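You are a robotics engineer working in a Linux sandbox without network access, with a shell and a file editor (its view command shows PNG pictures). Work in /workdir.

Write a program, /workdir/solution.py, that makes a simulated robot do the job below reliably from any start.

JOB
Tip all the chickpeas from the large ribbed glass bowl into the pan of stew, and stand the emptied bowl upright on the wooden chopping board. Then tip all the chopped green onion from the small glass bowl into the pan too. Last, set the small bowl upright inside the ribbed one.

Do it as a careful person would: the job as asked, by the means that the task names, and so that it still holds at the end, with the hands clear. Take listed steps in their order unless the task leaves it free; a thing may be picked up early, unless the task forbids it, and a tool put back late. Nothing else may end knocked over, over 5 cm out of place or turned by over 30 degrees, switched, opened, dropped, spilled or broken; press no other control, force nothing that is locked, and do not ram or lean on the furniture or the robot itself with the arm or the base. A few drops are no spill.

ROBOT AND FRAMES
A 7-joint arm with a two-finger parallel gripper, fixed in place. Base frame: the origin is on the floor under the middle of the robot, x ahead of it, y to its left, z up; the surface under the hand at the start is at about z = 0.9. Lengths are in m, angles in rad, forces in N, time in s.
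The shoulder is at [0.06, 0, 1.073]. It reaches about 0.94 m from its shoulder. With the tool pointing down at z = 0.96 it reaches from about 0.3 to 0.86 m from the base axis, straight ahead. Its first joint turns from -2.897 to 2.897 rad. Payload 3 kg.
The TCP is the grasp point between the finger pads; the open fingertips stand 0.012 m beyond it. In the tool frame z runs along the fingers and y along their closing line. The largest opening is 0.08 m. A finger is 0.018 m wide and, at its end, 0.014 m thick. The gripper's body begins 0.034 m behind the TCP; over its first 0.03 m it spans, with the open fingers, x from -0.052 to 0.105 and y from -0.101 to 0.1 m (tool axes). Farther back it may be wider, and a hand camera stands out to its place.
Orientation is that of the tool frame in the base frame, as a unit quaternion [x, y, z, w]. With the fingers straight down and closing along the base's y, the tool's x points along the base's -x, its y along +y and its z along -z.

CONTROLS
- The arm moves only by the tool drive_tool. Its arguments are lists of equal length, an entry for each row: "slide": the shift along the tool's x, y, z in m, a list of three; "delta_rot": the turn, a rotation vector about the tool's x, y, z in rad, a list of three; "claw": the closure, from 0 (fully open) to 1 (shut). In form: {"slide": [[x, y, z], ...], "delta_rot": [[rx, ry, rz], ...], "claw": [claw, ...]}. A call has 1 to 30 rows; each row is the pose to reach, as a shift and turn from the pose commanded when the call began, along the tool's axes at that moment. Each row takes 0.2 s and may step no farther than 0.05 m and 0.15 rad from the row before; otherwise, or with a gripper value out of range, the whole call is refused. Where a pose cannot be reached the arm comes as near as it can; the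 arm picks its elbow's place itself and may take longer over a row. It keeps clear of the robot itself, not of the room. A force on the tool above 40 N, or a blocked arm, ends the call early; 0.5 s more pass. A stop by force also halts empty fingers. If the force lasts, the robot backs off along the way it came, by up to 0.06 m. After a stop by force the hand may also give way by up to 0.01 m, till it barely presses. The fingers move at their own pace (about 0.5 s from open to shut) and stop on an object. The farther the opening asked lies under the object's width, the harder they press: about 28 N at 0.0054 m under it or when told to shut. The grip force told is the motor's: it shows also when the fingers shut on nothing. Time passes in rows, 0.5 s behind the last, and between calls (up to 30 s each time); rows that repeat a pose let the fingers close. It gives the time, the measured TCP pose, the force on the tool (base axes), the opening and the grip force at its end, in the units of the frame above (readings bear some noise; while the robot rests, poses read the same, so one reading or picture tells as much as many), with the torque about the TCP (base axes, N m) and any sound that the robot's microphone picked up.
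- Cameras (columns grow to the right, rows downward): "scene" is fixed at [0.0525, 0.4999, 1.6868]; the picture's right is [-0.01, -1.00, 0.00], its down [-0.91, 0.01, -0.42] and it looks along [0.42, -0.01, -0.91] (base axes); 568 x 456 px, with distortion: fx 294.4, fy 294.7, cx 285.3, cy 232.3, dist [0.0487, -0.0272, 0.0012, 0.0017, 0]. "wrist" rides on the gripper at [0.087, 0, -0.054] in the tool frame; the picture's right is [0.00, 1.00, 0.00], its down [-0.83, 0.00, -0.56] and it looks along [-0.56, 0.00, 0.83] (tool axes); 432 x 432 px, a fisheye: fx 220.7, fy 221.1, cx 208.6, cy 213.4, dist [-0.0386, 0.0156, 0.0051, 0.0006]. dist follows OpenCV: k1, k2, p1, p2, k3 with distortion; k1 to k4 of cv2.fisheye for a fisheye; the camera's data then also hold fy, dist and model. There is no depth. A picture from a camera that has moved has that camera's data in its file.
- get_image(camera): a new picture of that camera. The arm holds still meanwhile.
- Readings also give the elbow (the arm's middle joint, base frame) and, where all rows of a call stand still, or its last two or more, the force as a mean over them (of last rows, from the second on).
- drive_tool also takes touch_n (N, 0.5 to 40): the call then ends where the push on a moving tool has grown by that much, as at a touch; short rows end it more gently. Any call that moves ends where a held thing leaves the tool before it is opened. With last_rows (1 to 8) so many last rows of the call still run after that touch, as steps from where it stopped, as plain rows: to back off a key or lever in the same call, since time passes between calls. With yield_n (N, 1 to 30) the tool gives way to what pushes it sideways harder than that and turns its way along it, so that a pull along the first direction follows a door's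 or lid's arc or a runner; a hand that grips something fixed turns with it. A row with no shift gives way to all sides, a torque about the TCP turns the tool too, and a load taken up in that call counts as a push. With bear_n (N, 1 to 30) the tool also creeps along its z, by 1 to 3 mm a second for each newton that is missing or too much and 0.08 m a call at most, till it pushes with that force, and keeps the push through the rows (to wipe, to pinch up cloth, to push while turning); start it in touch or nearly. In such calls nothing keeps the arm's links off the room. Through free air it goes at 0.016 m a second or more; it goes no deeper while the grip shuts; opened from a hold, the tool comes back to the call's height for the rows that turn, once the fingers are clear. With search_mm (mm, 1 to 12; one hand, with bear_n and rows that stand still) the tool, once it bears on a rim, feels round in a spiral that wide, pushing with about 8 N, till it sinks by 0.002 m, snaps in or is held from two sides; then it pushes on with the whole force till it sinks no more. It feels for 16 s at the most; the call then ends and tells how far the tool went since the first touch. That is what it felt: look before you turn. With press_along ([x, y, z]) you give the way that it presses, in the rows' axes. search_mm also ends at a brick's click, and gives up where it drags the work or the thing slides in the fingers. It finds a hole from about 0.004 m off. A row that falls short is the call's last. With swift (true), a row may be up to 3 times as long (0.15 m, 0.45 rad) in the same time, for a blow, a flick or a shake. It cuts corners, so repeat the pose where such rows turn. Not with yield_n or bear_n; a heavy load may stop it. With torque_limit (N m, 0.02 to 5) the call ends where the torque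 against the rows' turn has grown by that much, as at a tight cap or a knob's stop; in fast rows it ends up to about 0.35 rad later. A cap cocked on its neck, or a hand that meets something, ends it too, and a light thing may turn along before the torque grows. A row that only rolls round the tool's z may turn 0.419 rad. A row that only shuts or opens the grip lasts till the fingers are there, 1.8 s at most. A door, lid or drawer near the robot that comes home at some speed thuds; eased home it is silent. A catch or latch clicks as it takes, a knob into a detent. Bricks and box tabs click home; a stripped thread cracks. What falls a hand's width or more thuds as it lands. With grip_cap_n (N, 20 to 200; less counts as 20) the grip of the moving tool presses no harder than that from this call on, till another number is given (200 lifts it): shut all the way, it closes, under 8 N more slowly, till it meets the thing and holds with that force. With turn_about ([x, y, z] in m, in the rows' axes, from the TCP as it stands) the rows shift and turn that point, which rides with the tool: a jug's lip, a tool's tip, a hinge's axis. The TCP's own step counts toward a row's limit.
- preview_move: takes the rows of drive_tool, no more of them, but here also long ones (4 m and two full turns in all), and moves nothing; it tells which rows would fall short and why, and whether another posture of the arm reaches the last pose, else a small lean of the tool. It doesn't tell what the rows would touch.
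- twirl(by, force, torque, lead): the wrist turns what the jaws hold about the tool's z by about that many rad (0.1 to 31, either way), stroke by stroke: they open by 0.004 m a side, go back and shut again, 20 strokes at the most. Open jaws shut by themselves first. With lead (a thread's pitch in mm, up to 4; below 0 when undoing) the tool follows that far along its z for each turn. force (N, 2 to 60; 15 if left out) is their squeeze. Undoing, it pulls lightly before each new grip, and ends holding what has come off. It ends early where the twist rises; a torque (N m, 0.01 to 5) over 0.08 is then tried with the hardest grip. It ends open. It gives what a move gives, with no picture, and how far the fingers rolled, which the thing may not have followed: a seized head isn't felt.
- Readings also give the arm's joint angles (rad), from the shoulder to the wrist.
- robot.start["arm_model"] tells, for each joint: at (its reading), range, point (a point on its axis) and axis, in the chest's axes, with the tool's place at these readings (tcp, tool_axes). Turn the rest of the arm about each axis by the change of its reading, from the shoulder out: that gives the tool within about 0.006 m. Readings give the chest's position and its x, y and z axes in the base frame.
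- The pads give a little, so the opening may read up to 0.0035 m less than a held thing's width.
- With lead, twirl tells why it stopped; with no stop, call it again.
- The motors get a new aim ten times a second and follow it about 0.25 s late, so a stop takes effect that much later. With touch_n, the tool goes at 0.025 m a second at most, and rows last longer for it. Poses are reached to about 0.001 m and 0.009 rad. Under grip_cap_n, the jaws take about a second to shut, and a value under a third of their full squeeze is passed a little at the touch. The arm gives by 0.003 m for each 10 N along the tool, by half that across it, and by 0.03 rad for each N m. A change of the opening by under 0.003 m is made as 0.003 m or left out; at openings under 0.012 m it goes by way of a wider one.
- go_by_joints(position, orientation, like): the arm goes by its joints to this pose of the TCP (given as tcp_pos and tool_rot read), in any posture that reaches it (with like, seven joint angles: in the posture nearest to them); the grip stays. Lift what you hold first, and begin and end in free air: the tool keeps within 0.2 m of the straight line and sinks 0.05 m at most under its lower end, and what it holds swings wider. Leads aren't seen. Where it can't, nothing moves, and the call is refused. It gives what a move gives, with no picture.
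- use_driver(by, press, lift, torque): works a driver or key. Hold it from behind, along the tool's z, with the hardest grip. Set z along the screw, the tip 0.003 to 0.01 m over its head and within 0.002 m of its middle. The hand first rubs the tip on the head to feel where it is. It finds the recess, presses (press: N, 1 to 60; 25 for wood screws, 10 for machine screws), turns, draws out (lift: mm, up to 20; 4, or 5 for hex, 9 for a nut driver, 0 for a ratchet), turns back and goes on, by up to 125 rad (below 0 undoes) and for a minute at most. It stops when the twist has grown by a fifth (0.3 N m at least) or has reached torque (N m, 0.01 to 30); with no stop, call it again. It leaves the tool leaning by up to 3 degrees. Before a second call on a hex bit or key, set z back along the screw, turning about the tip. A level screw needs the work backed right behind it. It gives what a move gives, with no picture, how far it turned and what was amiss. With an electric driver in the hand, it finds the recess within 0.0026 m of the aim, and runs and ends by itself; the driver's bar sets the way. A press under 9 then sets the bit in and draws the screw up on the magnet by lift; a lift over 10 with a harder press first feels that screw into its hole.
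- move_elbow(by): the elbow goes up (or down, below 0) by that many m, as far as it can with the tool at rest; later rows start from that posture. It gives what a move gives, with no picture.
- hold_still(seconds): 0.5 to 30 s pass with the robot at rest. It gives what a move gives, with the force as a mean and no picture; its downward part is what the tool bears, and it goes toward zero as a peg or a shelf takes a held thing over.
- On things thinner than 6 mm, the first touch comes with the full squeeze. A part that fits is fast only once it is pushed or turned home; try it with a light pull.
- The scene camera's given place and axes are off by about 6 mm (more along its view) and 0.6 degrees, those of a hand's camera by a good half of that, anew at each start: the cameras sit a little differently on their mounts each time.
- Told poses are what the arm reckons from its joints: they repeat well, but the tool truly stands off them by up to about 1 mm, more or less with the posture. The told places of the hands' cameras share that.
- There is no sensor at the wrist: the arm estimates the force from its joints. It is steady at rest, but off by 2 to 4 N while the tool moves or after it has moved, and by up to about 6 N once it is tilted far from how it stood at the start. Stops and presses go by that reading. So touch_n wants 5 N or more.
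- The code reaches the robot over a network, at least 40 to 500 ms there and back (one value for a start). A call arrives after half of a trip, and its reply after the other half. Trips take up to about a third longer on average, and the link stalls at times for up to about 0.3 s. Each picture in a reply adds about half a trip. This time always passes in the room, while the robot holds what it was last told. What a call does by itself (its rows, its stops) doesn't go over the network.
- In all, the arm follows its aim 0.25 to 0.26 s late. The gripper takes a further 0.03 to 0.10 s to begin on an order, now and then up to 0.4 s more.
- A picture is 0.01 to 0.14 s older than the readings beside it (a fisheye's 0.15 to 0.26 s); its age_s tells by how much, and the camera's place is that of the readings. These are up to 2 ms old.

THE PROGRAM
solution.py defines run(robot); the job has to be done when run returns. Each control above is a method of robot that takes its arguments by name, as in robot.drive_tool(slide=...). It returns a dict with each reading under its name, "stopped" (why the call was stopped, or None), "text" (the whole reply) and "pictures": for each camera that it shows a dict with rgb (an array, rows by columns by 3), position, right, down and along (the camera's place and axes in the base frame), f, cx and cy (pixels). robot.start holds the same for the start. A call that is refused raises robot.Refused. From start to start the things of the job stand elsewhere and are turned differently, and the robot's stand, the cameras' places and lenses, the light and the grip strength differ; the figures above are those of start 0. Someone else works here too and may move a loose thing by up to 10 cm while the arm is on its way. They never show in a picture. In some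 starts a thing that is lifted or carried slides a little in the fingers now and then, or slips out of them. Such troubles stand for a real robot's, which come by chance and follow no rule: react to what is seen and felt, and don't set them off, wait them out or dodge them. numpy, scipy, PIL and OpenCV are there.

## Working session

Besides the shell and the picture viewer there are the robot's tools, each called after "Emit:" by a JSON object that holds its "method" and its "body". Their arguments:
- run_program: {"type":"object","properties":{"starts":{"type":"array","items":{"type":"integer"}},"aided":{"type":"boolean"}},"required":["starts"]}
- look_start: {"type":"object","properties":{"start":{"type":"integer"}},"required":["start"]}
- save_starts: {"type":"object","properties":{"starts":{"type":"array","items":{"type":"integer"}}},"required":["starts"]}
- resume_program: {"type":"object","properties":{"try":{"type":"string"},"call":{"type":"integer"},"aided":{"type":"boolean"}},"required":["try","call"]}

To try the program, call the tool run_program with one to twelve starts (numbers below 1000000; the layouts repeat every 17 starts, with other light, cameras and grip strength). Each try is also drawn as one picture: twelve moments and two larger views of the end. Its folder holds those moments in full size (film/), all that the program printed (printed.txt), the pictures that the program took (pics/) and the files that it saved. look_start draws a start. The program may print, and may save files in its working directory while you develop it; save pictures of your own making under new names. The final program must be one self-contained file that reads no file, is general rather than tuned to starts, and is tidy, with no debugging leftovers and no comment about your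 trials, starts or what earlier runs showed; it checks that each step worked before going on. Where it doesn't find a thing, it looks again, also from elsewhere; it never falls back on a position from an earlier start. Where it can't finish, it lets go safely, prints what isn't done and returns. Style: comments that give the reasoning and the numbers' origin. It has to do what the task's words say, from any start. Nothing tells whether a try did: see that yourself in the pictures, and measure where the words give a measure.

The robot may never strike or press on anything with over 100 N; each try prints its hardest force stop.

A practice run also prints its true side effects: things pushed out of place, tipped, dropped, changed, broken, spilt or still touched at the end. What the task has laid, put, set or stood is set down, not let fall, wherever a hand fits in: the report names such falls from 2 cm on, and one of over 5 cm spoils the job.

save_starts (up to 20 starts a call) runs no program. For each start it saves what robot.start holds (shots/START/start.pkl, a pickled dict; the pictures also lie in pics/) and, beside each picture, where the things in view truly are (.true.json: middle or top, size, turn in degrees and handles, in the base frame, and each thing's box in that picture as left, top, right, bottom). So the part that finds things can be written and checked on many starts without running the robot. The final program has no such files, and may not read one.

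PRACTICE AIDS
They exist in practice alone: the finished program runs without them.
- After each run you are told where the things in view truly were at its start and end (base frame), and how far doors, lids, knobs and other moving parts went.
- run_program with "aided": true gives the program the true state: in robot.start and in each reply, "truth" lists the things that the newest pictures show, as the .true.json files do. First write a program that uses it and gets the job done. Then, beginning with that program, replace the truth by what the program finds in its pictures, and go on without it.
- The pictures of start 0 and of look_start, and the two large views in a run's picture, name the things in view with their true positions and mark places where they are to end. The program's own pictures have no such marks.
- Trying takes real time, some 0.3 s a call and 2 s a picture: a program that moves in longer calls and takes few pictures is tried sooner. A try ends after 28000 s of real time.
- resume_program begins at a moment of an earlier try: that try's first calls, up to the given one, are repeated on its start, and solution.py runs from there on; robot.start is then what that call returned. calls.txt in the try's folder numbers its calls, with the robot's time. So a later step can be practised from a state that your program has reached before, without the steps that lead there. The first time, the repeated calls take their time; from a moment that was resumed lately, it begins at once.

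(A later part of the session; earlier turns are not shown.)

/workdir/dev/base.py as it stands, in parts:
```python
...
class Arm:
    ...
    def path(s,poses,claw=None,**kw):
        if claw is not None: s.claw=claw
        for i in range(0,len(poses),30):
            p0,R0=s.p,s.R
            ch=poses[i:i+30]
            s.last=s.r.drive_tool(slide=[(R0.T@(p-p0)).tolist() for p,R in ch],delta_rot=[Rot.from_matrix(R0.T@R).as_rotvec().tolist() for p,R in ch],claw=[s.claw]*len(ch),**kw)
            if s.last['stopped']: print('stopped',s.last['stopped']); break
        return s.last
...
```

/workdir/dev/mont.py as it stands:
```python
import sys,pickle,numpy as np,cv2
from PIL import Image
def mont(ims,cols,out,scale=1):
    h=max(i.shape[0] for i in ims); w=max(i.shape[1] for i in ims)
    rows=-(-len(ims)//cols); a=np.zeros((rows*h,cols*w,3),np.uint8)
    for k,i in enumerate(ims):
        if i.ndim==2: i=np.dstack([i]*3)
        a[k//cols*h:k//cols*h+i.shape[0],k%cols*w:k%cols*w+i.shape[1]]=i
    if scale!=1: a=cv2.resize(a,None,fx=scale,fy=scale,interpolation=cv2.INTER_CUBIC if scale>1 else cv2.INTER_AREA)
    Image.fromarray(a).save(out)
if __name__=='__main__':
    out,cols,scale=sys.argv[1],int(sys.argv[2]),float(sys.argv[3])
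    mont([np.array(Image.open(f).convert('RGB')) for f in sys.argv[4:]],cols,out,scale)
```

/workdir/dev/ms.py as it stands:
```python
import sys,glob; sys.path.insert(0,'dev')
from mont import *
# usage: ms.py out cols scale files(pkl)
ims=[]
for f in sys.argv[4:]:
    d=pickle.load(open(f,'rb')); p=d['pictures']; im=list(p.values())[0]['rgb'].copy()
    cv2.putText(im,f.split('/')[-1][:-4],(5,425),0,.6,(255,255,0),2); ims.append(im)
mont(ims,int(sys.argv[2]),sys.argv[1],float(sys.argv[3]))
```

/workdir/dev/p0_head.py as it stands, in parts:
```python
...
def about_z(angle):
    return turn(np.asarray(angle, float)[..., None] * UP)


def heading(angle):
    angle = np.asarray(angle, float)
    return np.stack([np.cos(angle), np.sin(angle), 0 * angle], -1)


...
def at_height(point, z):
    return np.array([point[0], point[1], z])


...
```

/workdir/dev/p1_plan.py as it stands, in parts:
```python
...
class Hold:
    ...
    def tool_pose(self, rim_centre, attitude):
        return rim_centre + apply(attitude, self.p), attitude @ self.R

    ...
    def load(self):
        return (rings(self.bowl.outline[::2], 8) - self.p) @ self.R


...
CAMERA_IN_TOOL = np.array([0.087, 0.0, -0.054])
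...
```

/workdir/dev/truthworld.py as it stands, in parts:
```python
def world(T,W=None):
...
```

Emit:
{"method": "run_program", "body": {"starts": [1,2,6,7,9,10,11,13], "aided": true}}

```text
start 1: the program ran to its end; ended at 178 s after 85 calls; force stops 0; side effects: none; picture: runs/011_start1/film.png
truly, at the start (base frame, m): ribbed glass bowl middle [0.81, -0.121, 0.963], turned 11.0 degrees; saute pan middle [0.68, 0.445, 0.966], turned -11.0 degrees; bamboo chopping board middle [0.585, -0.048, 0.911], turned 1.0 degrees; small glass bowl middle [0.493, -0.095, 0.946], turned 1.0 degrees
truly, at the end (base frame, m): ribbed glass bowl middle [0.809, -0.123, 0.963], turned 10.0 degrees; saute pan middle [0.68, 0.445, 0.966], turned -12.0 degrees; bamboo chopping board middle [0.585, -0.048, 0.911], turned 1.0 degrees; small glass bowl middle [0.808, -0.121, 0.952], turned 61.0 degrees; chickpea bowl top [0.809, -0.123, 0.928], turned 10.0 degrees; slotted wooden spatula middle [0.916, -0.044, 0.929], turned 94.0 degrees; phone middle [1.052, -0.108, 0.905], turned 92.0 degrees
truly, parts that move: pepper mill head turns from 0 (shut) to 360 (open) degrees: -0 at the start, -0 to -0 on the way, -0 at the end
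  # 24 47.8 SLID ribbed [0. 3. 4.] tilt 4 z 1.086 open 0.0044

start 2: the program ran to its end; ended at 158 s after 86 calls; force stops 0; side effects: none; picture: runs/011_start2/film.png
truly, at the start (base frame, m): ribbed glass bowl middle [0.791, -0.264, 0.963], turned 6.0 degrees; saute pan middle [0.68, 0.345, 0.966], turned -11.0 degrees; bamboo chopping board middle [0.573, -0.172, 0.911], turned -4.0 degrees; small glass bowl middle [0.477, -0.211, 0.946], turned -4.0 degrees; chickpea bowl top [0.791, -0.264, 0.928], turned 6.0 degrees
truly, at the end (base frame, m): ribbed glass bowl middle [0.79, -0.265, 0.963], turned 10.0 degrees; saute pan middle [0.68, 0.345, 0.966], turned -12.0 degrees; bamboo chopping board middle [0.573, -0.172, 0.911], turned -4.0 degrees; small glass bowl middle [0.788, -0.259, 0.952], turned 75.0 degrees; chickpea bowl top [0.79, -0.265, 0.928], turned 10.0 degrees; slotted wooden spatula middle [0.903, -0.197, 0.929], turned 89.0 degrees; phone middle [1.052, -0.208, 0.905], turned 92.0 degrees
truly, parts that move: pepper mill head turns from 0 (shut) to 360 (open) degrees: -0 at the start, -0 to -0 on the way, -0 at the end
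  # 64 113.7 SLID small  [-0.  0.  6.] tilt 1 z 1.068 open 0.0034
  # 76 141.7 SLID small  [ 1. -1.  5.] tilt 13 z 1.055 open 0.0031
  # 82 150.6 MOVED small glass bowl [-0.003  0.01  -0.004] tilt 0 tcp dist 0.07

start 6: the program ran to its end; ended at 192 s after 88 calls; force stops 0; side effects: none; picture: runs/011_start6/film.png
truly, at the start (base frame, m): ribbed glass bowl middle [0.317, 0.461, 0.963], turned -35.0 degrees; saute pan middle [0.647, 0.372, 0.966], turned -146.0 degrees; bamboo chopping board middle [0.214, 0.675, 0.911], turned -45.0 degrees; small glass bowl middle [0.117, 0.709, 0.946], turned -45.0 degrees; chickpea bowl top [0.317, 0.461, 0.928], turned -35.0 degrees; phone middle [-0.007, 0.499, 0.905], turned -43.0 degrees
truly, at the end (base frame, m): ribbed glass bowl middle [0.315, 0.46, 0.963], turned -37.0 degrees; saute pan middle [0.647, 0.372, 0.966], turned -146.0 degrees; bamboo chopping board middle [0.214, 0.675, 0.911], turned -45.0 degrees; small glass bowl middle [0.317, 0.458, 0.952], turned 90.0 degrees; chickpea bowl top [0.315, 0.46, 0.928], turned -37.0 degrees; slotted wooden spatula middle [0.446, 0.437, 0.929], turned 48.0 degrees; hob power key middle [0.366, 0.245, 0.904], slid to -0.0 (shut 0.0, open 0.002); rear zone key middle [0.399, 0.212, 0.904], slid to -0.0 (shut 0.0, open 0.002); front zone key middle [0.431, 0.18, 0.904], slid to -0.0 (shut 0.0, open 0.002); phone middle [-0.007, 0.499, 0.905], turned -43.0 degrees; minus key middle [0.502, 0.109, 0.904], slid to -0.0 (shut 0.0, open 0.002)
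truly, parts that move: pepper mill head turns from 0 (shut) to 360 (open) degrees: -0 at the start, -0 to -0 on the way, -0 at the end; hob power key slides from 0 (shut) to 2 (open) mm: -0 at the start, -0 to -0 on the way, -0 at the end; rear zone key slides from 0 (shut) to 2 (open) mm: -0 at the start, -0 to -0 on the way, -0 at the end; front zone key slides from 0 (shut) to 2 (open) mm: -0 at the start, -0 to -0 on the way, -0 at the end; minus key slides from 0 (shut) to 2 (open) mm: -0 at the start, -0 to -0 on the way, -0 at the end; plus key slides from 0 (shut) to 2 (open) mm: -0 at the start, -0 to -0 on the way, -0 at the end
  # 84 186.0 MOVED small glass bowl [ 0.003 -0.006 -0.004] tilt 0 tcp dist 0.07

start 7: the program ran to its end; ended at 186 s after 88 calls; force stops 0; side effects: none; picture: runs/011_start7/film.png
truly, at the start (base frame, m): ribbed glass bowl middle [0.5, 0.152, 0.963], turned -80.0 degrees; saute pan middle [0.67, -0.145, 0.966], turned 168.0 degrees; bamboo chopping board middle [0.579, 0.375, 0.911], turned -90.0 degrees; small glass bowl middle [0.534, 0.468, 0.946], turned -90.0 degrees; chickpea bowl top [0.5, 0.152, 0.928], turned -80.0 degrees; pepper mill head middle [0.483, -0.472, 1.177], turned to -0.0 degrees (shut 0.0, open 360.0); balsamic vinegar bottle stopper middle [0.695, -0.476, 1.193], turned -90.0 degrees; lid middle [0.568, -0.392, 0.986], turned 150.0 degrees; olive oil bottle stopper middle [0.64, -0.549, 1.193], turned -90.0 degrees; pepper mill middle [0.483, -0.472, 1.025], turned -90.0 degrees; minus key middle [0.382, -0.228, 0.904], slid to -0.0 (shut 0.0, open 0.002); salt jar middle [0.568, -0.392, 0.945], turned 150.0 degrees; plus key middle [0.382, -0.272, 0.904], slid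 to -0.0 (shut 0.0, open 0.002); front zone key middle [0.382, -0.128, 0.904], slid to -0.0 (shut 0.0, open 0.002); teaspoon middle [0.642, -0.424, 0.962], turned -129.0 degrees; rear zone key middle [0.382, -0.082, 0.904], slid to -0.0 (shut 0.0, open 0.002)
truly, at the end (base frame, m): ribbed glass bowl middle [0.502, 0.154, 0.963], turned -80.0 degrees; saute pan middle [0.67, -0.145, 0.966], turned 168.0 degrees; bamboo chopping board middle [0.579, 0.375, 0.911], turned -90.0 degrees; small glass bowl middle [0.501, 0.158, 0.952], turned -149.0 degrees; chickpea bowl top [0.502, 0.154, 0.928], turned -80.0 degrees; slotted wooden spatula middle [0.574, 0.044, 0.929], turned 3.0 degrees; hob power key middle [0.382, -0.036, 0.904], slid to -0.0 (shut 0.0, open 0.002); rear zone key middle [0.382, -0.082, 0.904], slid to -0.0 (shut 0.0, open 0.002); front zone key middle [0.382, -0.128, 0.904], slid to -0.0 (shut 0.0, open 0.002); phone middle [0.298, 0.408, 0.905], turned -88.0 degrees
truly, parts that move: pepper mill head turns from 0 (shut) to 360 (open) degrees: -0 at the start, -0 to -0 on the way, -0 at the end; minus key slides from 0 (shut) to 2 (open) mm: -0 at the start, -0 to -0 on the way, -0 at the end; plus key slides from 0 (shut) to 2 (open) mm: -0 at the start, -0 to -0 on the way, -0 at the end; front zone key slides from 0 (shut) to 2 (open) mm: -0 at the start, -0 to -0 on the way, -0 at the end; rear zone key slides from 0 (shut) to 2 (open) mm: -0 at the start, -0 to -0 on the way, -0 at the end; hob power key slides from 0 (shut) to 2 (open) mm: -0 at the start, -0 to -0 on the way, -0 at the end; top tool cabinet drawer slides from 0 (shut) to 475 (open) mm: 0 at the start, 0 to 0 on the way, 0 at the end
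  # 63 133.1 SLID small  [-0. -1. 14.] tilt 2 z 1.061 open 0.0044

start 9: the program ran to its end; ended at 154 s after 85 calls; force stops 0; side effects: none; picture: runs/011_start9/film.png
truly, at the start (base frame, m): ribbed glass bowl middle [0.352, 0.497, 0.963], turned -35.0 degrees; saute pan middle [0.682, 0.407, 0.966], turned -146.0 degrees; bamboo chopping board middle [0.249, 0.71, 0.911], turned -45.0 degrees; small glass bowl middle [0.152, 0.744, 0.946], turned -45.0 degrees; chickpea bowl top [0.352, 0.497, 0.928], turned -35.0 degrees; phone middle [0.028, 0.535, 0.905], turned -43.0 degrees
truly, at the end (base frame, m): ribbed glass bowl middle [0.35, 0.497, 0.963], turned -32.0 degrees; saute pan middle [0.682, 0.407, 0.966], turned -146.0 degrees; bamboo chopping board middle [0.249, 0.71, 0.911], turned -45.0 degrees; small glass bowl middle [0.346, 0.499, 0.952], turned 29.0 degrees; chickpea bowl top [0.35, 0.497, 0.928], turned -32.0 degrees; slotted wooden spatula middle [0.481, 0.473, 0.929], turned 48.0 degrees; hob power key middle [0.402, 0.28, 0.904], slid to -0.0 (shut 0.0, open 0.002); phone middle [0.028, 0.535, 0.905], turned -43.0 degrees; rear zone key middle [0.434, 0.248, 0.904], slid to -0.0 (shut 0.0, open 0.002); front zone key middle [0.467, 0.215, 0.904], slid to -0.0 (shut 0.0, open 0.002)
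truly, parts that move: hob power key slides from 0 (shut) to 2 (open) mm: -0 at the start, -0 to -0 on the way, -0 at the end; rear zone key slides from 0 (shut) to 2 (open) mm: -0 at the start, -0 to -0 on the way, -0 at the end; front zone key slides from 0 (shut) to 2 (open) mm: -0 at the start, -0 to -0 on the way, -0 at the end; minus key slides from 0 (shut) to 2 (open) mm: -0 at the start, -0 to -0 on the way, -0 at the end; plus key slides from 0 (shut) to 2 (open) mm: -0 at the start, -0 to -0 on the way, -0 at the end; pepper mill head turns from 0 (shut) to 360 (open) degrees: -0 at the start, -0 to -0 on the way, -0 at the end

start 10: the program ran to its end; ended at 156 s after 85 calls; force stops 0; side effects: none; picture: runs/011_start10/film.png
truly, at the start (base frame, m): ribbed glass bowl middle [0.317, 0.532, 0.963], turned -35.0 degrees; saute pan middle [0.647, 0.443, 0.966], turned -146.0 degrees; bamboo chopping board middle [0.214, 0.745, 0.911], turned -45.0 degrees; small glass bowl middle [0.117, 0.779, 0.946], turned -45.0 degrees; chickpea bowl top [0.317, 0.532, 0.928], turned -35.0 degrees; phone middle [-0.007, 0.57, 0.905], turned -43.0 degrees
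truly, at the end (base frame, m): ribbed glass bowl middle [0.318, 0.531, 0.963], turned -34.0 degrees; saute pan middle [0.647, 0.443, 0.966], turned -146.0 degrees; bamboo chopping board middle [0.214, 0.745, 0.911], turned -45.0 degrees; small glass bowl middle [0.318, 0.529, 0.952], turned 1.0 degrees; chickpea bowl top [0.318, 0.531, 0.928], turned -34.0 degrees; slotted wooden spatula middle [0.446, 0.508, 0.929], turned 48.0 degrees; hob power key middle [0.366, 0.316, 0.904], slid to -0.0 (shut 0.0, open 0.002); rear zone key middle [0.399, 0.283, 0.904], slid to -0.0 (shut 0.0, open 0.002); phone middle [-0.007, 0.57, 0.905], turned -43.0 degrees; front zone key middle [0.431, 0.25, 0.904], slid to -0.0 (shut 0.0, open 0.002)
truly, parts that move: pepper mill head turns from 0 (shut) to 360 (open) degrees: -0 at the start, -0 to -0 on the way, -0 at the end; hob power key slides from 0 (shut) to 2 (open) mm: -0 at the start, -0 to -0 on the way, -0 at the end; rear zone key slides from 0 (shut) to 2 (open) mm: -0 at the start, -0 to -0 on the way, -0 at the end; front zone key slides from 0 (shut) to 2 (open) mm: -0 at the start, -0 to -0 on the way, -0 at the end; minus key slides from 0 (shut) to 2 (open) mm: -0 at the start, -0 to -0 on the way, -0 at the end; plus key slides from 0 (shut) to 2 (open) mm: -0 at the start, -0 to -0 on the way, -0 at the end; top tool cabinet drawer slides from 0 (shut) to 475 (open) mm: 0 at the start, 0 to 0 on the way, 0 at the end

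start 11: the program ran to its end; ended at 165 s after 85 calls; force stops 0; side effects: none; picture: runs/011_start11/film.png
truly, at the start (base frame, m): ribbed glass bowl middle [0.281, 0.497, 0.963], turned -35.0 degrees; saute pan middle [0.612, 0.407, 0.966], turned -146.0 degrees; bamboo chopping board middle [0.179, 0.71, 0.911], turned -45.0 degrees; small glass bowl middle [0.082, 0.744, 0.946], turned -45.0 degrees; chickpea bowl top [0.281, 0.497, 0.928], turned -35.0 degrees; phone middle [-0.043, 0.535, 0.905], turned -43.0 degrees
truly, at the end (base frame, m): ribbed glass bowl middle [0.283, 0.493, 0.963], turned -35.0 degrees; saute pan middle [0.612, 0.407, 0.966], turned -146.0 degrees; bamboo chopping board middle [0.179, 0.71, 0.911], turned -45.0 degrees; small glass bowl middle [0.282, 0.492, 0.952], turned -107.0 degrees; chickpea bowl top [0.283, 0.493, 0.928], turned -35.0 degrees; slotted wooden spatula middle [0.41, 0.473, 0.929], turned 48.0 degrees; hob power key middle [0.331, 0.28, 0.904], slid to -0.0 (shut 0.0, open 0.002); rear zone key middle [0.363, 0.248, 0.904], slid to -0.0 (shut 0.0, open 0.002); front zone key middle [0.396, 0.215, 0.904], slid to -0.0 (shut 0.0, open 0.002); phone middle [-0.043, 0.535, 0.905], turned -43.0 degrees
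truly, parts that move: pepper mill head turns from 0 (shut) to 360 (open) degrees: -0 at the start, -0 to -0 on the way, -0 at the end; hob power key slides from 0 (shut) to 2 (open) mm: -0 at the start, -0 to -0 on the way, -0 at the end; rear zone key slides from 0 (shut) to 2 (open) mm: -0 at the start, -0 to -0 on the way, -0 at the end; front zone key slides from 0 (shut) to 2 (open) mm: -0 at the start, -0 to -0 on the way, -0 at the end; minus key slides from 0 (shut) to 2 (open) mm: -0 at the start, -0 to -0 on the way, -0 at the end; plus key slides from 0 (shut) to 2 (open) mm: -0 at the start, -0 to -0 on the way, -0 at the end
  # 1 0.8 out of reach row 1 (row 1: the arm would meet the robot's body; short by 0.006 m and 0.0 rad) [1.543, -0.475, 0.267, 2.093, 0.12, 1.506, 1.773]
  NOT THERE time_s: 0.8 []

start 13: the program ran to its end; ended at 164 s after 85 calls; force stops 0; side effects: none; picture: runs/011_start13/film.png
truly, at the start (base frame, m): ribbed glass bowl middle [0.317, 0.532, 0.963], turned -35.0 degrees; saute pan middle [0.647, 0.442, 0.966], turned -146.0 degrees; bamboo chopping board middle [0.214, 0.745, 0.911], turned -45.0 degrees; small glass bowl middle [0.117, 0.779, 0.946], turned -45.0 degrees; chickpea bowl top [0.317, 0.532, 0.928], turned -35.0 degrees; hob power key middle [0.366, 0.315, 0.904], slid to -0.0 (shut 0.0, open 0.002); rear zone key middle [0.399, 0.283, 0.904], slid to -0.0 (shut 0.0, open 0.002)
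truly, at the end (base frame, m): ribbed glass bowl middle [0.318, 0.531, 0.963], turned -35.0 degrees; saute pan middle [0.647, 0.442, 0.966], turned -147.0 degrees; bamboo chopping board middle [0.214, 0.745, 0.911], turned -45.0 degrees; small glass bowl middle [0.317, 0.531, 0.952], turned 16.0 degrees; chickpea bowl top [0.318, 0.531, 0.928], turned -35.0 degrees; slotted wooden spatula middle [0.446, 0.508, 0.929], turned 48.0 degrees; hob power key middle [0.366, 0.315, 0.904], slid to -0.0 (shut 0.0, open 0.002); phone middle [-0.007, 0.57, 0.905], turned -43.0 degrees; rear zone key middle [0.399, 0.283, 0.904], slid to -0.0 (shut 0.0, open 0.002); front zone key middle [0.431, 0.25, 0.904], slid to -0.0 (shut 0.0, open 0.002)
truly, parts that move: hob power key slides from 0 (shut) to 2 (open) mm: -0 at the start, -0 to -0 on the way, -0 at the end; rear zone key slides from 0 (shut) to 2 (open) mm: -0 at the start, -0 to -0 on the way, -0 at the end; pepper mill head turns from 0 (shut) to 360 (open) degrees: -0 at the start, -0 to -0 on the way, -0 at the end; front zone key slides from 0 (shut) to 2 (open) mm: -0 at the start, -0 to -0 on the way, -0 at the end; minus key slides from 0 (shut) to 2 (open) mm: -0 at the start, -0 to -0 on the way, -0 at the end; plus key slides from 0 (shut) to 2 (open) mm: -0 at the start, -0 to -0 on the way, -0 at the end
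```

```bash
cd /workdir && cat > dev/slides.py <<'EOF'
import sys,pickle,numpy as np
from scipy.spatial.transform import Rotation
for d in sys.argv[1:]:
    print(d); prev=None
    for n,name,r in pickle.load(open(d+'/log.pkl','rb')):
        if 'tcp_pos' not in r or r['finger_force']<10: prev=None; continue
        p=np.array(r['tcp_pos']); R=Rotation.from_quat(r['tool_rot']).as_matrix()
        for x in r.get('truth',[]):
            if 'glass bowl' in x['name']:
                loc=(np.array(x['centre'])-p)@R
                if np.linalg.norm(loc)<(.1 if x['name'][0]=='r' else .065):
                    if prev is None or np.linalg.norm(loc-prev)>.0022:
                        print('  ',n,name[:5],r['time_s'],x['name'][:3],np.round(loc*1e3,1),'tilt',x['tilt'],'z',p[2],r['opening'],r['finger_force'])
                        prev=loc
                    break
EOF
python3 dev/slides.py runs/011_start{1,2,7}; sed -n 56,68p runs/011_start7/calls.txt | tr '\n' ';'; ls runs/011_start7/snap* | xargs -n1 basename | tr '\n' ' '
python3 dev/ms.py pics/a.png 4 1 runs/011_start7/snap*_s_{lift,over,tipped,overnest}.pkl runs/011_start2/snap*_s_{lift,over,tipped,overnest}.pkl
```

```text
runs/011_start1
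   19 drive 34.4 rib [  1.1 -61.4  45. ] tilt 0 z 0.9874 0.0037 20.8
   21 drive 38.8 rib [  1.7 -59.   47.5] tilt 3 z 1.1147 0.0042 21.6
   24 drive 47.8 rib [  1.5 -58.4  48.7] tilt 4 z 1.1154 0.0044 20.6
   28 drive 54.0 rib [  1.7 -61.1  45.3] tilt 43 z 1.1105 0.0037 21.5
   33 drive 70.3 rib [  2.  -60.6  45.6] tilt 2 z 1.1154 0.0037 21.1
   36 drive 77.5 rib [  2.3 -60.5  46.2] tilt 1 z 1.1165 0.0037 21.0
   40 drive 84.3 rib [  1.6 -60.3  45.5] tilt 1 z 0.9885 0.0037 21.4
   59 drive 116.5 sma [  0.5 -38.8  32.1] tilt 0 z 0.9628 0.0046 20.9
   64 drive 129.6 sma [ -0.1 -38.9  32.8] tilt 1 z 1.0909 0.0046 20.9
   67 drive 134.8 sma [ -0.1 -39.5  32.1] tilt 44 z 1.0817 0.0046 20.9
   72 drive 151.8 sma [  0.3 -38.6  31.8] tilt 1 z 1.0896 0.0046 20.5
   75 drive 158.9 sma [ -0.2 -38.6  32.6] tilt 13 z 1.0954 0.0046 20.6
   78 drive 163.4 rib [ -0.3 -36.1  36.8] tilt 0 z 0.9953 0.0046 21.4
   79 drive 166.7 rib [  0.4 -36.8  25.4] tilt 0 z 0.9838 0.0046 20.5
runs/011_start2
   19 drive 29.5 rib [ -2.6 -60.6  44.9] tilt 0 z 0.9876 0.004 43.5
   24 drive 41.5 rib [ -1.  -60.4  46.2] tilt 3 z 1.1149 0.0037 42.9
   28 drive 47.0 rib [ -1.3 -60.5  45.6] tilt 41 z 1.1111 0.0037 43.6
   33 drive 62.2 rib [ -1.1 -60.8  45.8] tilt 3 z 1.1154 0.0037 43.8
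   36 drive 68.8 rib [ -0.8 -60.5  46.3] tilt 3 z 1.1168 0.0037 43.0
   40 drive 74.7 rib [ -0.8 -60.3  46.3] tilt 3 z 0.9901 0.0037 43.0
   59 drive 101.8 sma [ -0.1 -39.   30.6] tilt 0 z 0.9613 0.004 43.0
   64 drive 113.7 sma [ -0.4 -38.7  36.7] tilt 1 z 1.0894 0.0034 43.1
   68 drive 119.4 sma [  0.  -38.8  36.5] tilt 45 z 1.0816 0.0034 42.6
   73 drive 135.0 sma [ -0.3 -39.2  35.9] tilt 0 z 1.0906 0.0034 43.4
   76 drive 141.7 sma [  0.2 -39.7  42.1] tilt 13 z 1.0919 0.0031 42.4
   79 drive 145.3 rib [  0.2 -36.   36.5] tilt 0 z 0.9949 0.0031 43.4
   80 drive 147.3 rib [  0.2 -36.2  34. ] tilt 0 z 0.9923 0.0031 43.0
runs/011_start7
   19 drive 31.8 rib [ 0.2 61.4 44.5] tilt 0 z 0.987 0.0037 30.6
   24 drive 45.4 rib [ 1.3 60.8 45.6] tilt 2 z 1.1153 0.0037 30.2
   28 drive 57.1 rib [ 1.7 60.2 45.9] tilt 43 z 1.1109 0.0037 30.4
   33 drive 73.3 rib [ 2.  59.4 45.7] tilt 1 z 1.1156 0.0037 29.8
   36 drive 82.0 rib [ 1.2 60.7 45.4] tilt 1 z 1.1155 0.0037 30.4
   41 drive 92.2 rib [ 0.7 61.2 45.3] tilt 1 z 0.9886 0.0037 29.7
   61 drive 128.7 sma [ 0.5 39.6 31.5] tilt 0 z 0.9621 0.0046 30.2
   63 drive 133.1 sma [ 0.  38.1 45.1] tilt 2 z 1.0904 0.0044 29.5
   66 drive 142.0 sma [-0.1 37.8 45.2] tilt 2 z 1.0887 0.0044 30.0
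   70 drive 148.4 sma [ 0.5 37.6 44.7] tilt 46 z 1.0807 0.0044 30.4
   75 drive 165.2 sma [ 0.9 38.8 43.5] tilt 0 z 1.0906 0.0044 30.3
   78 drive 170.6 sma [ 0.6 38.8 43.7] tilt 13 z 1.0946 0.0044 30.3
   81 drive 175.0 rib [-0.6 35.3 37.1] tilt 0 z 0.9954 0.0044 30.0
56 118.5 s get_image;57 123.0 s drive_tool;58 124.4 s hold_still;59 124.8 s get_image;60 127.5 s drive_tool;61 128.7 s drive_tool;62 130.1 s hold_still;63 133.1 s drive_tool;64 134.4 s hold_still;65 134.7 s get_image;66 142.0 s drive_tool;67 143.0 s drive_tool;68 144.3 s hold_still;snap00_r_surveyp.pkl snap01_r_surveyb.pkl snap02_r_look1.pkl snap03_r_look2.pkl snap04_r_above.pkl snap05_r_lift.pkl snap06_r_over.pkl snap07_r_tipped.pkl snap08_r_back.pkl snap09_r_near.pkl snap10_r_off.pkl snap11_r_empty.pkl snap12_s_look1.pkl snap13_s_look2.pkl snap14_s_above.pkl snap15_s_lift.pkl snap16_s_over.pkl snap17_s_tipped.pkl snap18_s_back.pkl snap19_s_overnest.pkl snap20_s_nested.pkl 
```

View /workdir/pics/a.png

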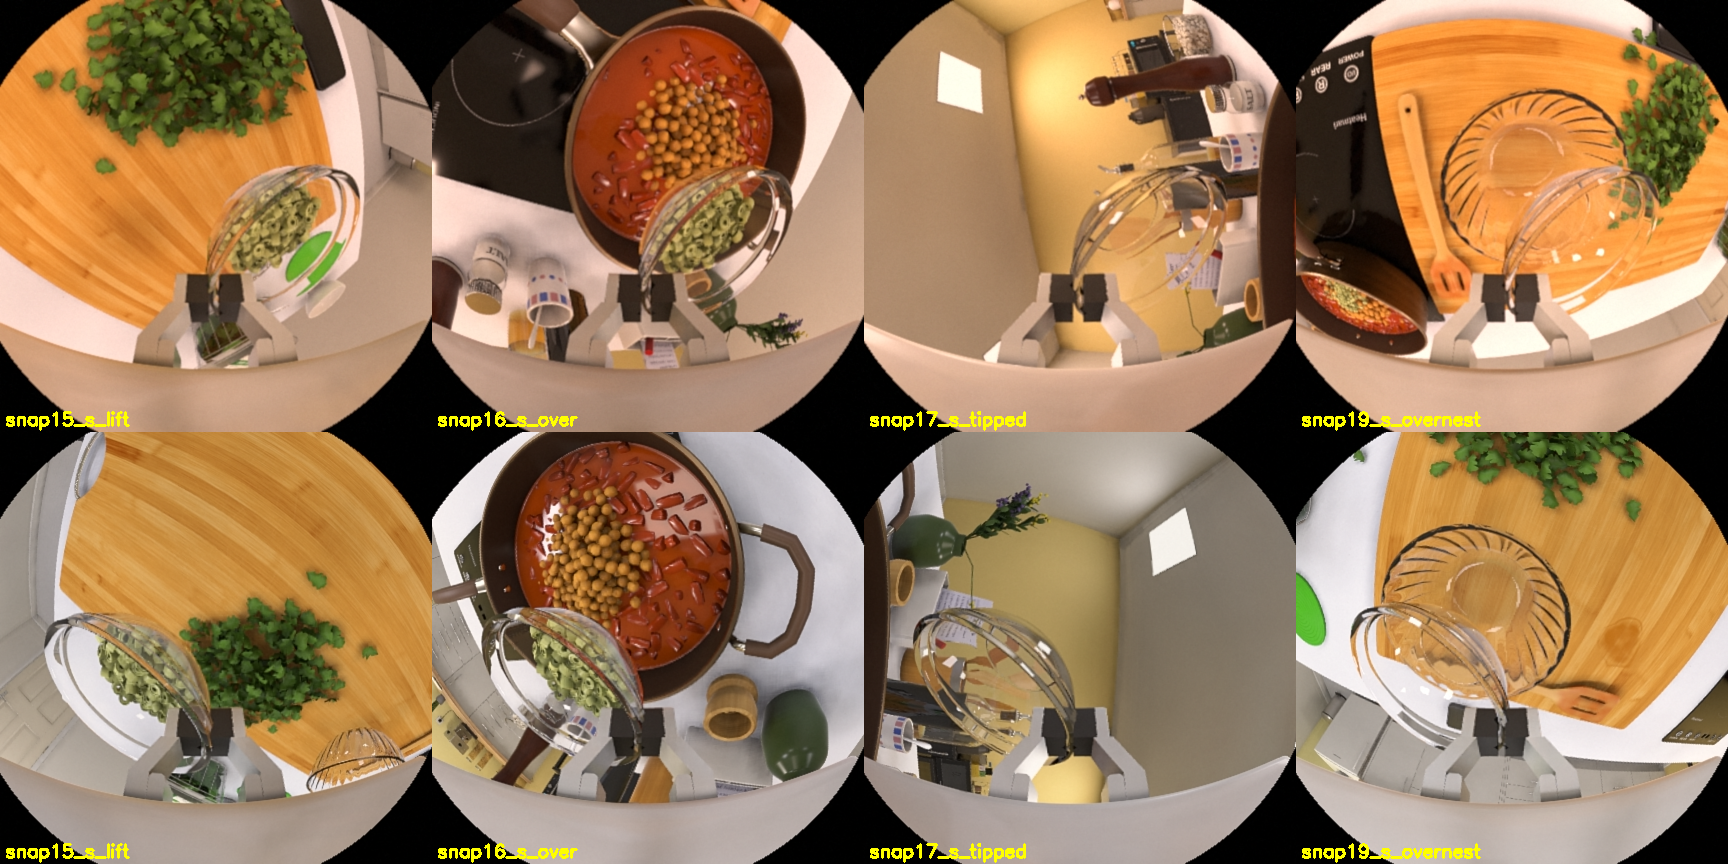

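Emit:
{"method": "save_starts", "body": {"starts": [17,18,19,20,21,22,23,24,25,26,27,28,29,30,31,32,33,34,35,36]}}

```text
shots/17: start.pkl, pics/000_scene.true.json, pics/000_wrist.true.json
shots/18: start.pkl, pics/000_scene.true.json, pics/000_wrist.true.json
shots/19: start.pkl, pics/000_scene.true.json, pics/000_wrist.true.json
shots/20: start.pkl, pics/000_scene.true.json, pics/000_wrist.true.json
shots/21: start.pkl, pics/000_scene.true.json, pics/000_wrist.true.json
shots/22: start.pkl, pics/000_scene.true.json, pics/000_wrist.true.json
shots/23: start.pkl, pics/000_scene.true.json, pics/000_wrist.true.json
shots/24: start.pkl, pics/000_scene.true.json, pics/000_wrist.true.json
shots/25: start.pkl, pics/000_scene.true.json, pics/000_wrist.true.json
shots/26: start.pkl, pics/000_scene.true.json, pics/000_wrist.true.json
shots/27: start.pkl, pics/000_scene.true.json, pics/000_wrist.true.json
shots/28: start.pkl, pics/000_scene.true.json, pics/000_wrist.true.json
shots/29: start.pkl, pics/000_scene.true.json, pics/000_wrist.true.json
shots/30: start.pkl, pics/000_scene.true.json, pics/000_wrist.true.json
shots/31: start.pkl, pics/000_scene.true.json, pics/000_wrist.true.json
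shots/32: start.pkl, pics/000_scene.true.json, pics/000_wrist.true.json
shots/33: start.pkl, pics/000_scene.true.json, pics/000_wrist.true.json
shots/34: start.pkl, pics/000_scene.true.json, pics/000_wrist.true.json
shots/35: start.pkl, pics/000_scene.true.json, pics/000_wrist.true.json
shots/36: start.pkl, pics/000_scene.true.json, pics/000_wrist.true.json
```

```bash
cd /workdir && cat > dev/p3_see.py <<'EOF'


# ---------------------------------------------------------------- seeing

class View:
    """One picture with its camera.  For the hand camera it also knows what the hand hides, and takes
    `shift`, the error of the camera's given place in the tool's frame."""

    def __init__(self, picture, tool_pose=None, opening=0.08, shift=np.zeros(3)):
        self.lens, self.tool_pose, self.opening = picture, tool_pose, opening
        self.axes = np.array([picture["right"], picture["down"], picture["along"]])
        self.position = np.array(picture["position"]) + (0 if tool_pose is None else tool_pose[1] @ shift)
        self.log = np.log(picture["rgb"].astype(np.float32) + 8)  # the offset tames the grain in the dark

    def pixels(self, points):
        """Columns and rows of base-frame points, and whether they can be seen."""
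        lens, k = self.lens, self.lens["dist"]
        x, y, z = np.moveaxis((points - self.position) @ self.axes.T, -1, 0)
        off_axis = np.arctan2(np.hypot(x, y), z)
        if lens.get("model") == "fisheye":
            t2 = off_axis ** 2
            scale = off_axis * (1 + t2 * (k[0] + t2 * (k[1] + t2 * (k[2] + t2 * k[3])))) / (np.hypot(x, y) + 1e-9)
            u, v, seen = x * scale, y * scale, off_axis < 1.02  # the picture's circle ends soon after
        else:
            x, y = x / np.maximum(z, 1e-3), y / np.maximum(z, 1e-3)
            r2 = np.minimum(x * x + y * y, 4)
            scale = 1 + r2 * (k[0] + r2 * (k[1] + r2 * k[4]))
            u = x * scale + 2 * k[2] * x * y + k[3] * (r2 + 2 * x * x)
            v = y * scale + 2 * k[3] * x * y + k[2] * (r2 + 2 * y * y)
            seen = off_axis < 0.9
        u, v = lens["f"] * u + lens["cx"], lens.get("fy", lens["f"]) * v + lens["cy"]
        rows, columns = self.log.shape[:2]
        seen &= (u > 1) & (u < columns - 2) & (v > 1) & (v < rows - 2)
        if self.tool_pose is not None:
            seen &= ~self.behind_hand(points)
        return u.astype(np.float32), v.astype(np.float32), seen

    def behind_hand(self, points):
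        p, R = self.tool_pose
        eye, ray = (self.position - p) @ R, (points - self.position) @ R
        body = -ray[..., 0] * 0.020 > ray[..., 2] * 0.045
        # Where the line of sight meets the fingers' near faces; they widen towards the body.
        part = (0.009 - eye[0]) / np.minimum(ray[..., 0], -1e-6)
        y, z = np.abs(eye[1] + part * ray[..., 1]) - self.opening / 2, eye[2] + part * ray[..., 2]
        return body | ((part < 1) & (z < 0.017) & (y > -0.007) & (y < 0.021 + np.maximum(-z, 0)))

    def sample(self, points, image=None):
        u, v, seen = self.pixels(points)
        return cv2.remap(self.log if image is None else image, u, v, cv2.INTER_LINEAR), seen

    def plan_view(self, centre, half, cell):
        """The level square round `centre` as seen from above: points, log colours, and what is seen."""
        steps = np.arange(-round(half / cell), round(half / cell) + 1) * cell
        points = centre + np.stack(np.broadcast_arrays(steps[:, None], steps[None, :], 0.0), -1)
        return (points,) + self.sample(points)


def hues(log):
    """Redness and yellowness: log ratios of the channels, which do not depend on the brightness."""
    return log[..., 0] - log[..., 1], log[..., 1] - log[..., 2]
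EOF
cat > dev/lib.py <<'EOF'
import sys,pickle,json,time,glob,os
sys.path.insert(0,'dev')
for f in ('p0_head','p1_plan','p2_arm','p3_see','truthworld'): exec(open(f'dev/{f}.py').read())
from mont import mont
np.set_printoptions(precision=2,suppress=True,linewidth=170)
CC=np.array([[0,1,0],[-.83,0,-.56],[-.56,0,.83]]); CC=CC/np.linalg.norm(CC,axis=1)[:,None]
def tool_of(c):
    R=np.array([c['right'],c['down'],c['along']]).T@CC
    return np.array(c['position'])-R@CAMERA_IN_TOOL,R
def pose_of(r): return np.array(r['tcp_pos']),Rotation.from_quat(r['tool_rot']).as_matrix()
def view_of(d,cam='wrist',opening=.08,**k):
    c=d['pictures'][cam]; r=d.get('reading',d)
    if cam=='scene': return View(c)
    return View(c,pose_of(r) if 'tcp_pos' in r else tool_of(c),r.get('opening',opening),**k)
def L(f): return pickle.load(open(f,'rb'))
def shots():
    for s in sorted(int(x) for x in os.listdir('shots')):
        T=json.load(open(f'shots/{s}/pics/000_scene.true.json'))['things']+json.load(open(f'shots/{s}/pics/000_wrist.true.json'))['things']
        yield s,L(f'shots/{s}/start.pkl'),world(T)
EOF
cat > dev/t1.py <<'EOF'
exec(open('dev/lib.py').read())
rows={}
for s,st,W in shots():
  for cam in ('scene','wrist'):
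    v=view_of(st,cam); c,y=W['board']
    pts,log,seen=v.plan_view(np.array([.2,0,.91]),1.,.01)
    lo=log.min(-1)[seen]; sel=log[seen][(lo>=np.percentile(lo,70))&(log[seen].max(-1)<np.log(258))]
    white=np.median(sel,0) if len(sel) else np.zeros(3); w=np.array(hues(white))
    rows.setdefault('white',[]).append(np.r_[w,white[1]])
    for n,P,r in (('wood',at_height(c+about_z(y)@[0,.12,0],.922),.06),('stew',at_height(W['pan'],.94),.07),('onion',at_height(W['small bowl'],.942),.015),('peas',at_height(W['ribbed bowl'],.96),.025),('herb',at_height(c+about_z(y)@[0,-.11,0],.94),.03),('panwall',at_height(W['pan']+.26*heading(W['handle']),1.01),.004)):
        p,l,sn=v.plan_view(P,r,.002)
        if sn.all(): m=np.median(l.reshape(-1,3),0)-white; rows.setdefault(n,[]).append(np.r_[hues(m),m[1]])
for n,r in rows.items():
    r=np.array(r); print(n,len(r),*[np.percentile(r[:,i],[0,5,50,95,100]) for i in range(3)])
EOF
python3 dev/t1.py
```

```text
white 74 [-0.06 -0.04  0.01  0.07  0.15] [-0.09 -0.06 -0.01  0.04  0.08] [5.08 5.25 5.38 5.48 5.51]
wood 49 [0.04 0.28 0.3  0.32 0.32] [0.09 0.65 0.73 0.77 0.78] [-0.43 -0.39 -0.32 -0.15 -0.11]
stew 57 [0.59 0.72 0.79 0.81 0.82] [0.27 0.45 0.65 0.81 0.83] [-1.22 -1.21 -1.12 -0.91 -0.87]
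onion 63 [-0.05 -0.05 -0.03  0.03  0.25] [0.38 0.42 0.45 0.5  0.63] [-0.43 -0.39 -0.22 -0.07 -0.03]
peas 71 [0.3  0.35 0.38 0.39 0.41] [0.49 0.68 0.87 0.95 0.98] [-0.8  -0.78 -0.67 -0.53 -0.47]
herb 64 [-0.34 -0.33 -0.31 -0.28 -0.19] [0.62 0.75 0.82 0.9  0.94] [-1.23 -1.17 -0.99 -0.82 -0.79]
panwall 71 [0.01 0.05 0.21 0.24 0.25] [-0.01  0.04  0.16  0.21  0.24] [-1.41 -1.16 -0.81 -0.45  0.09]
```

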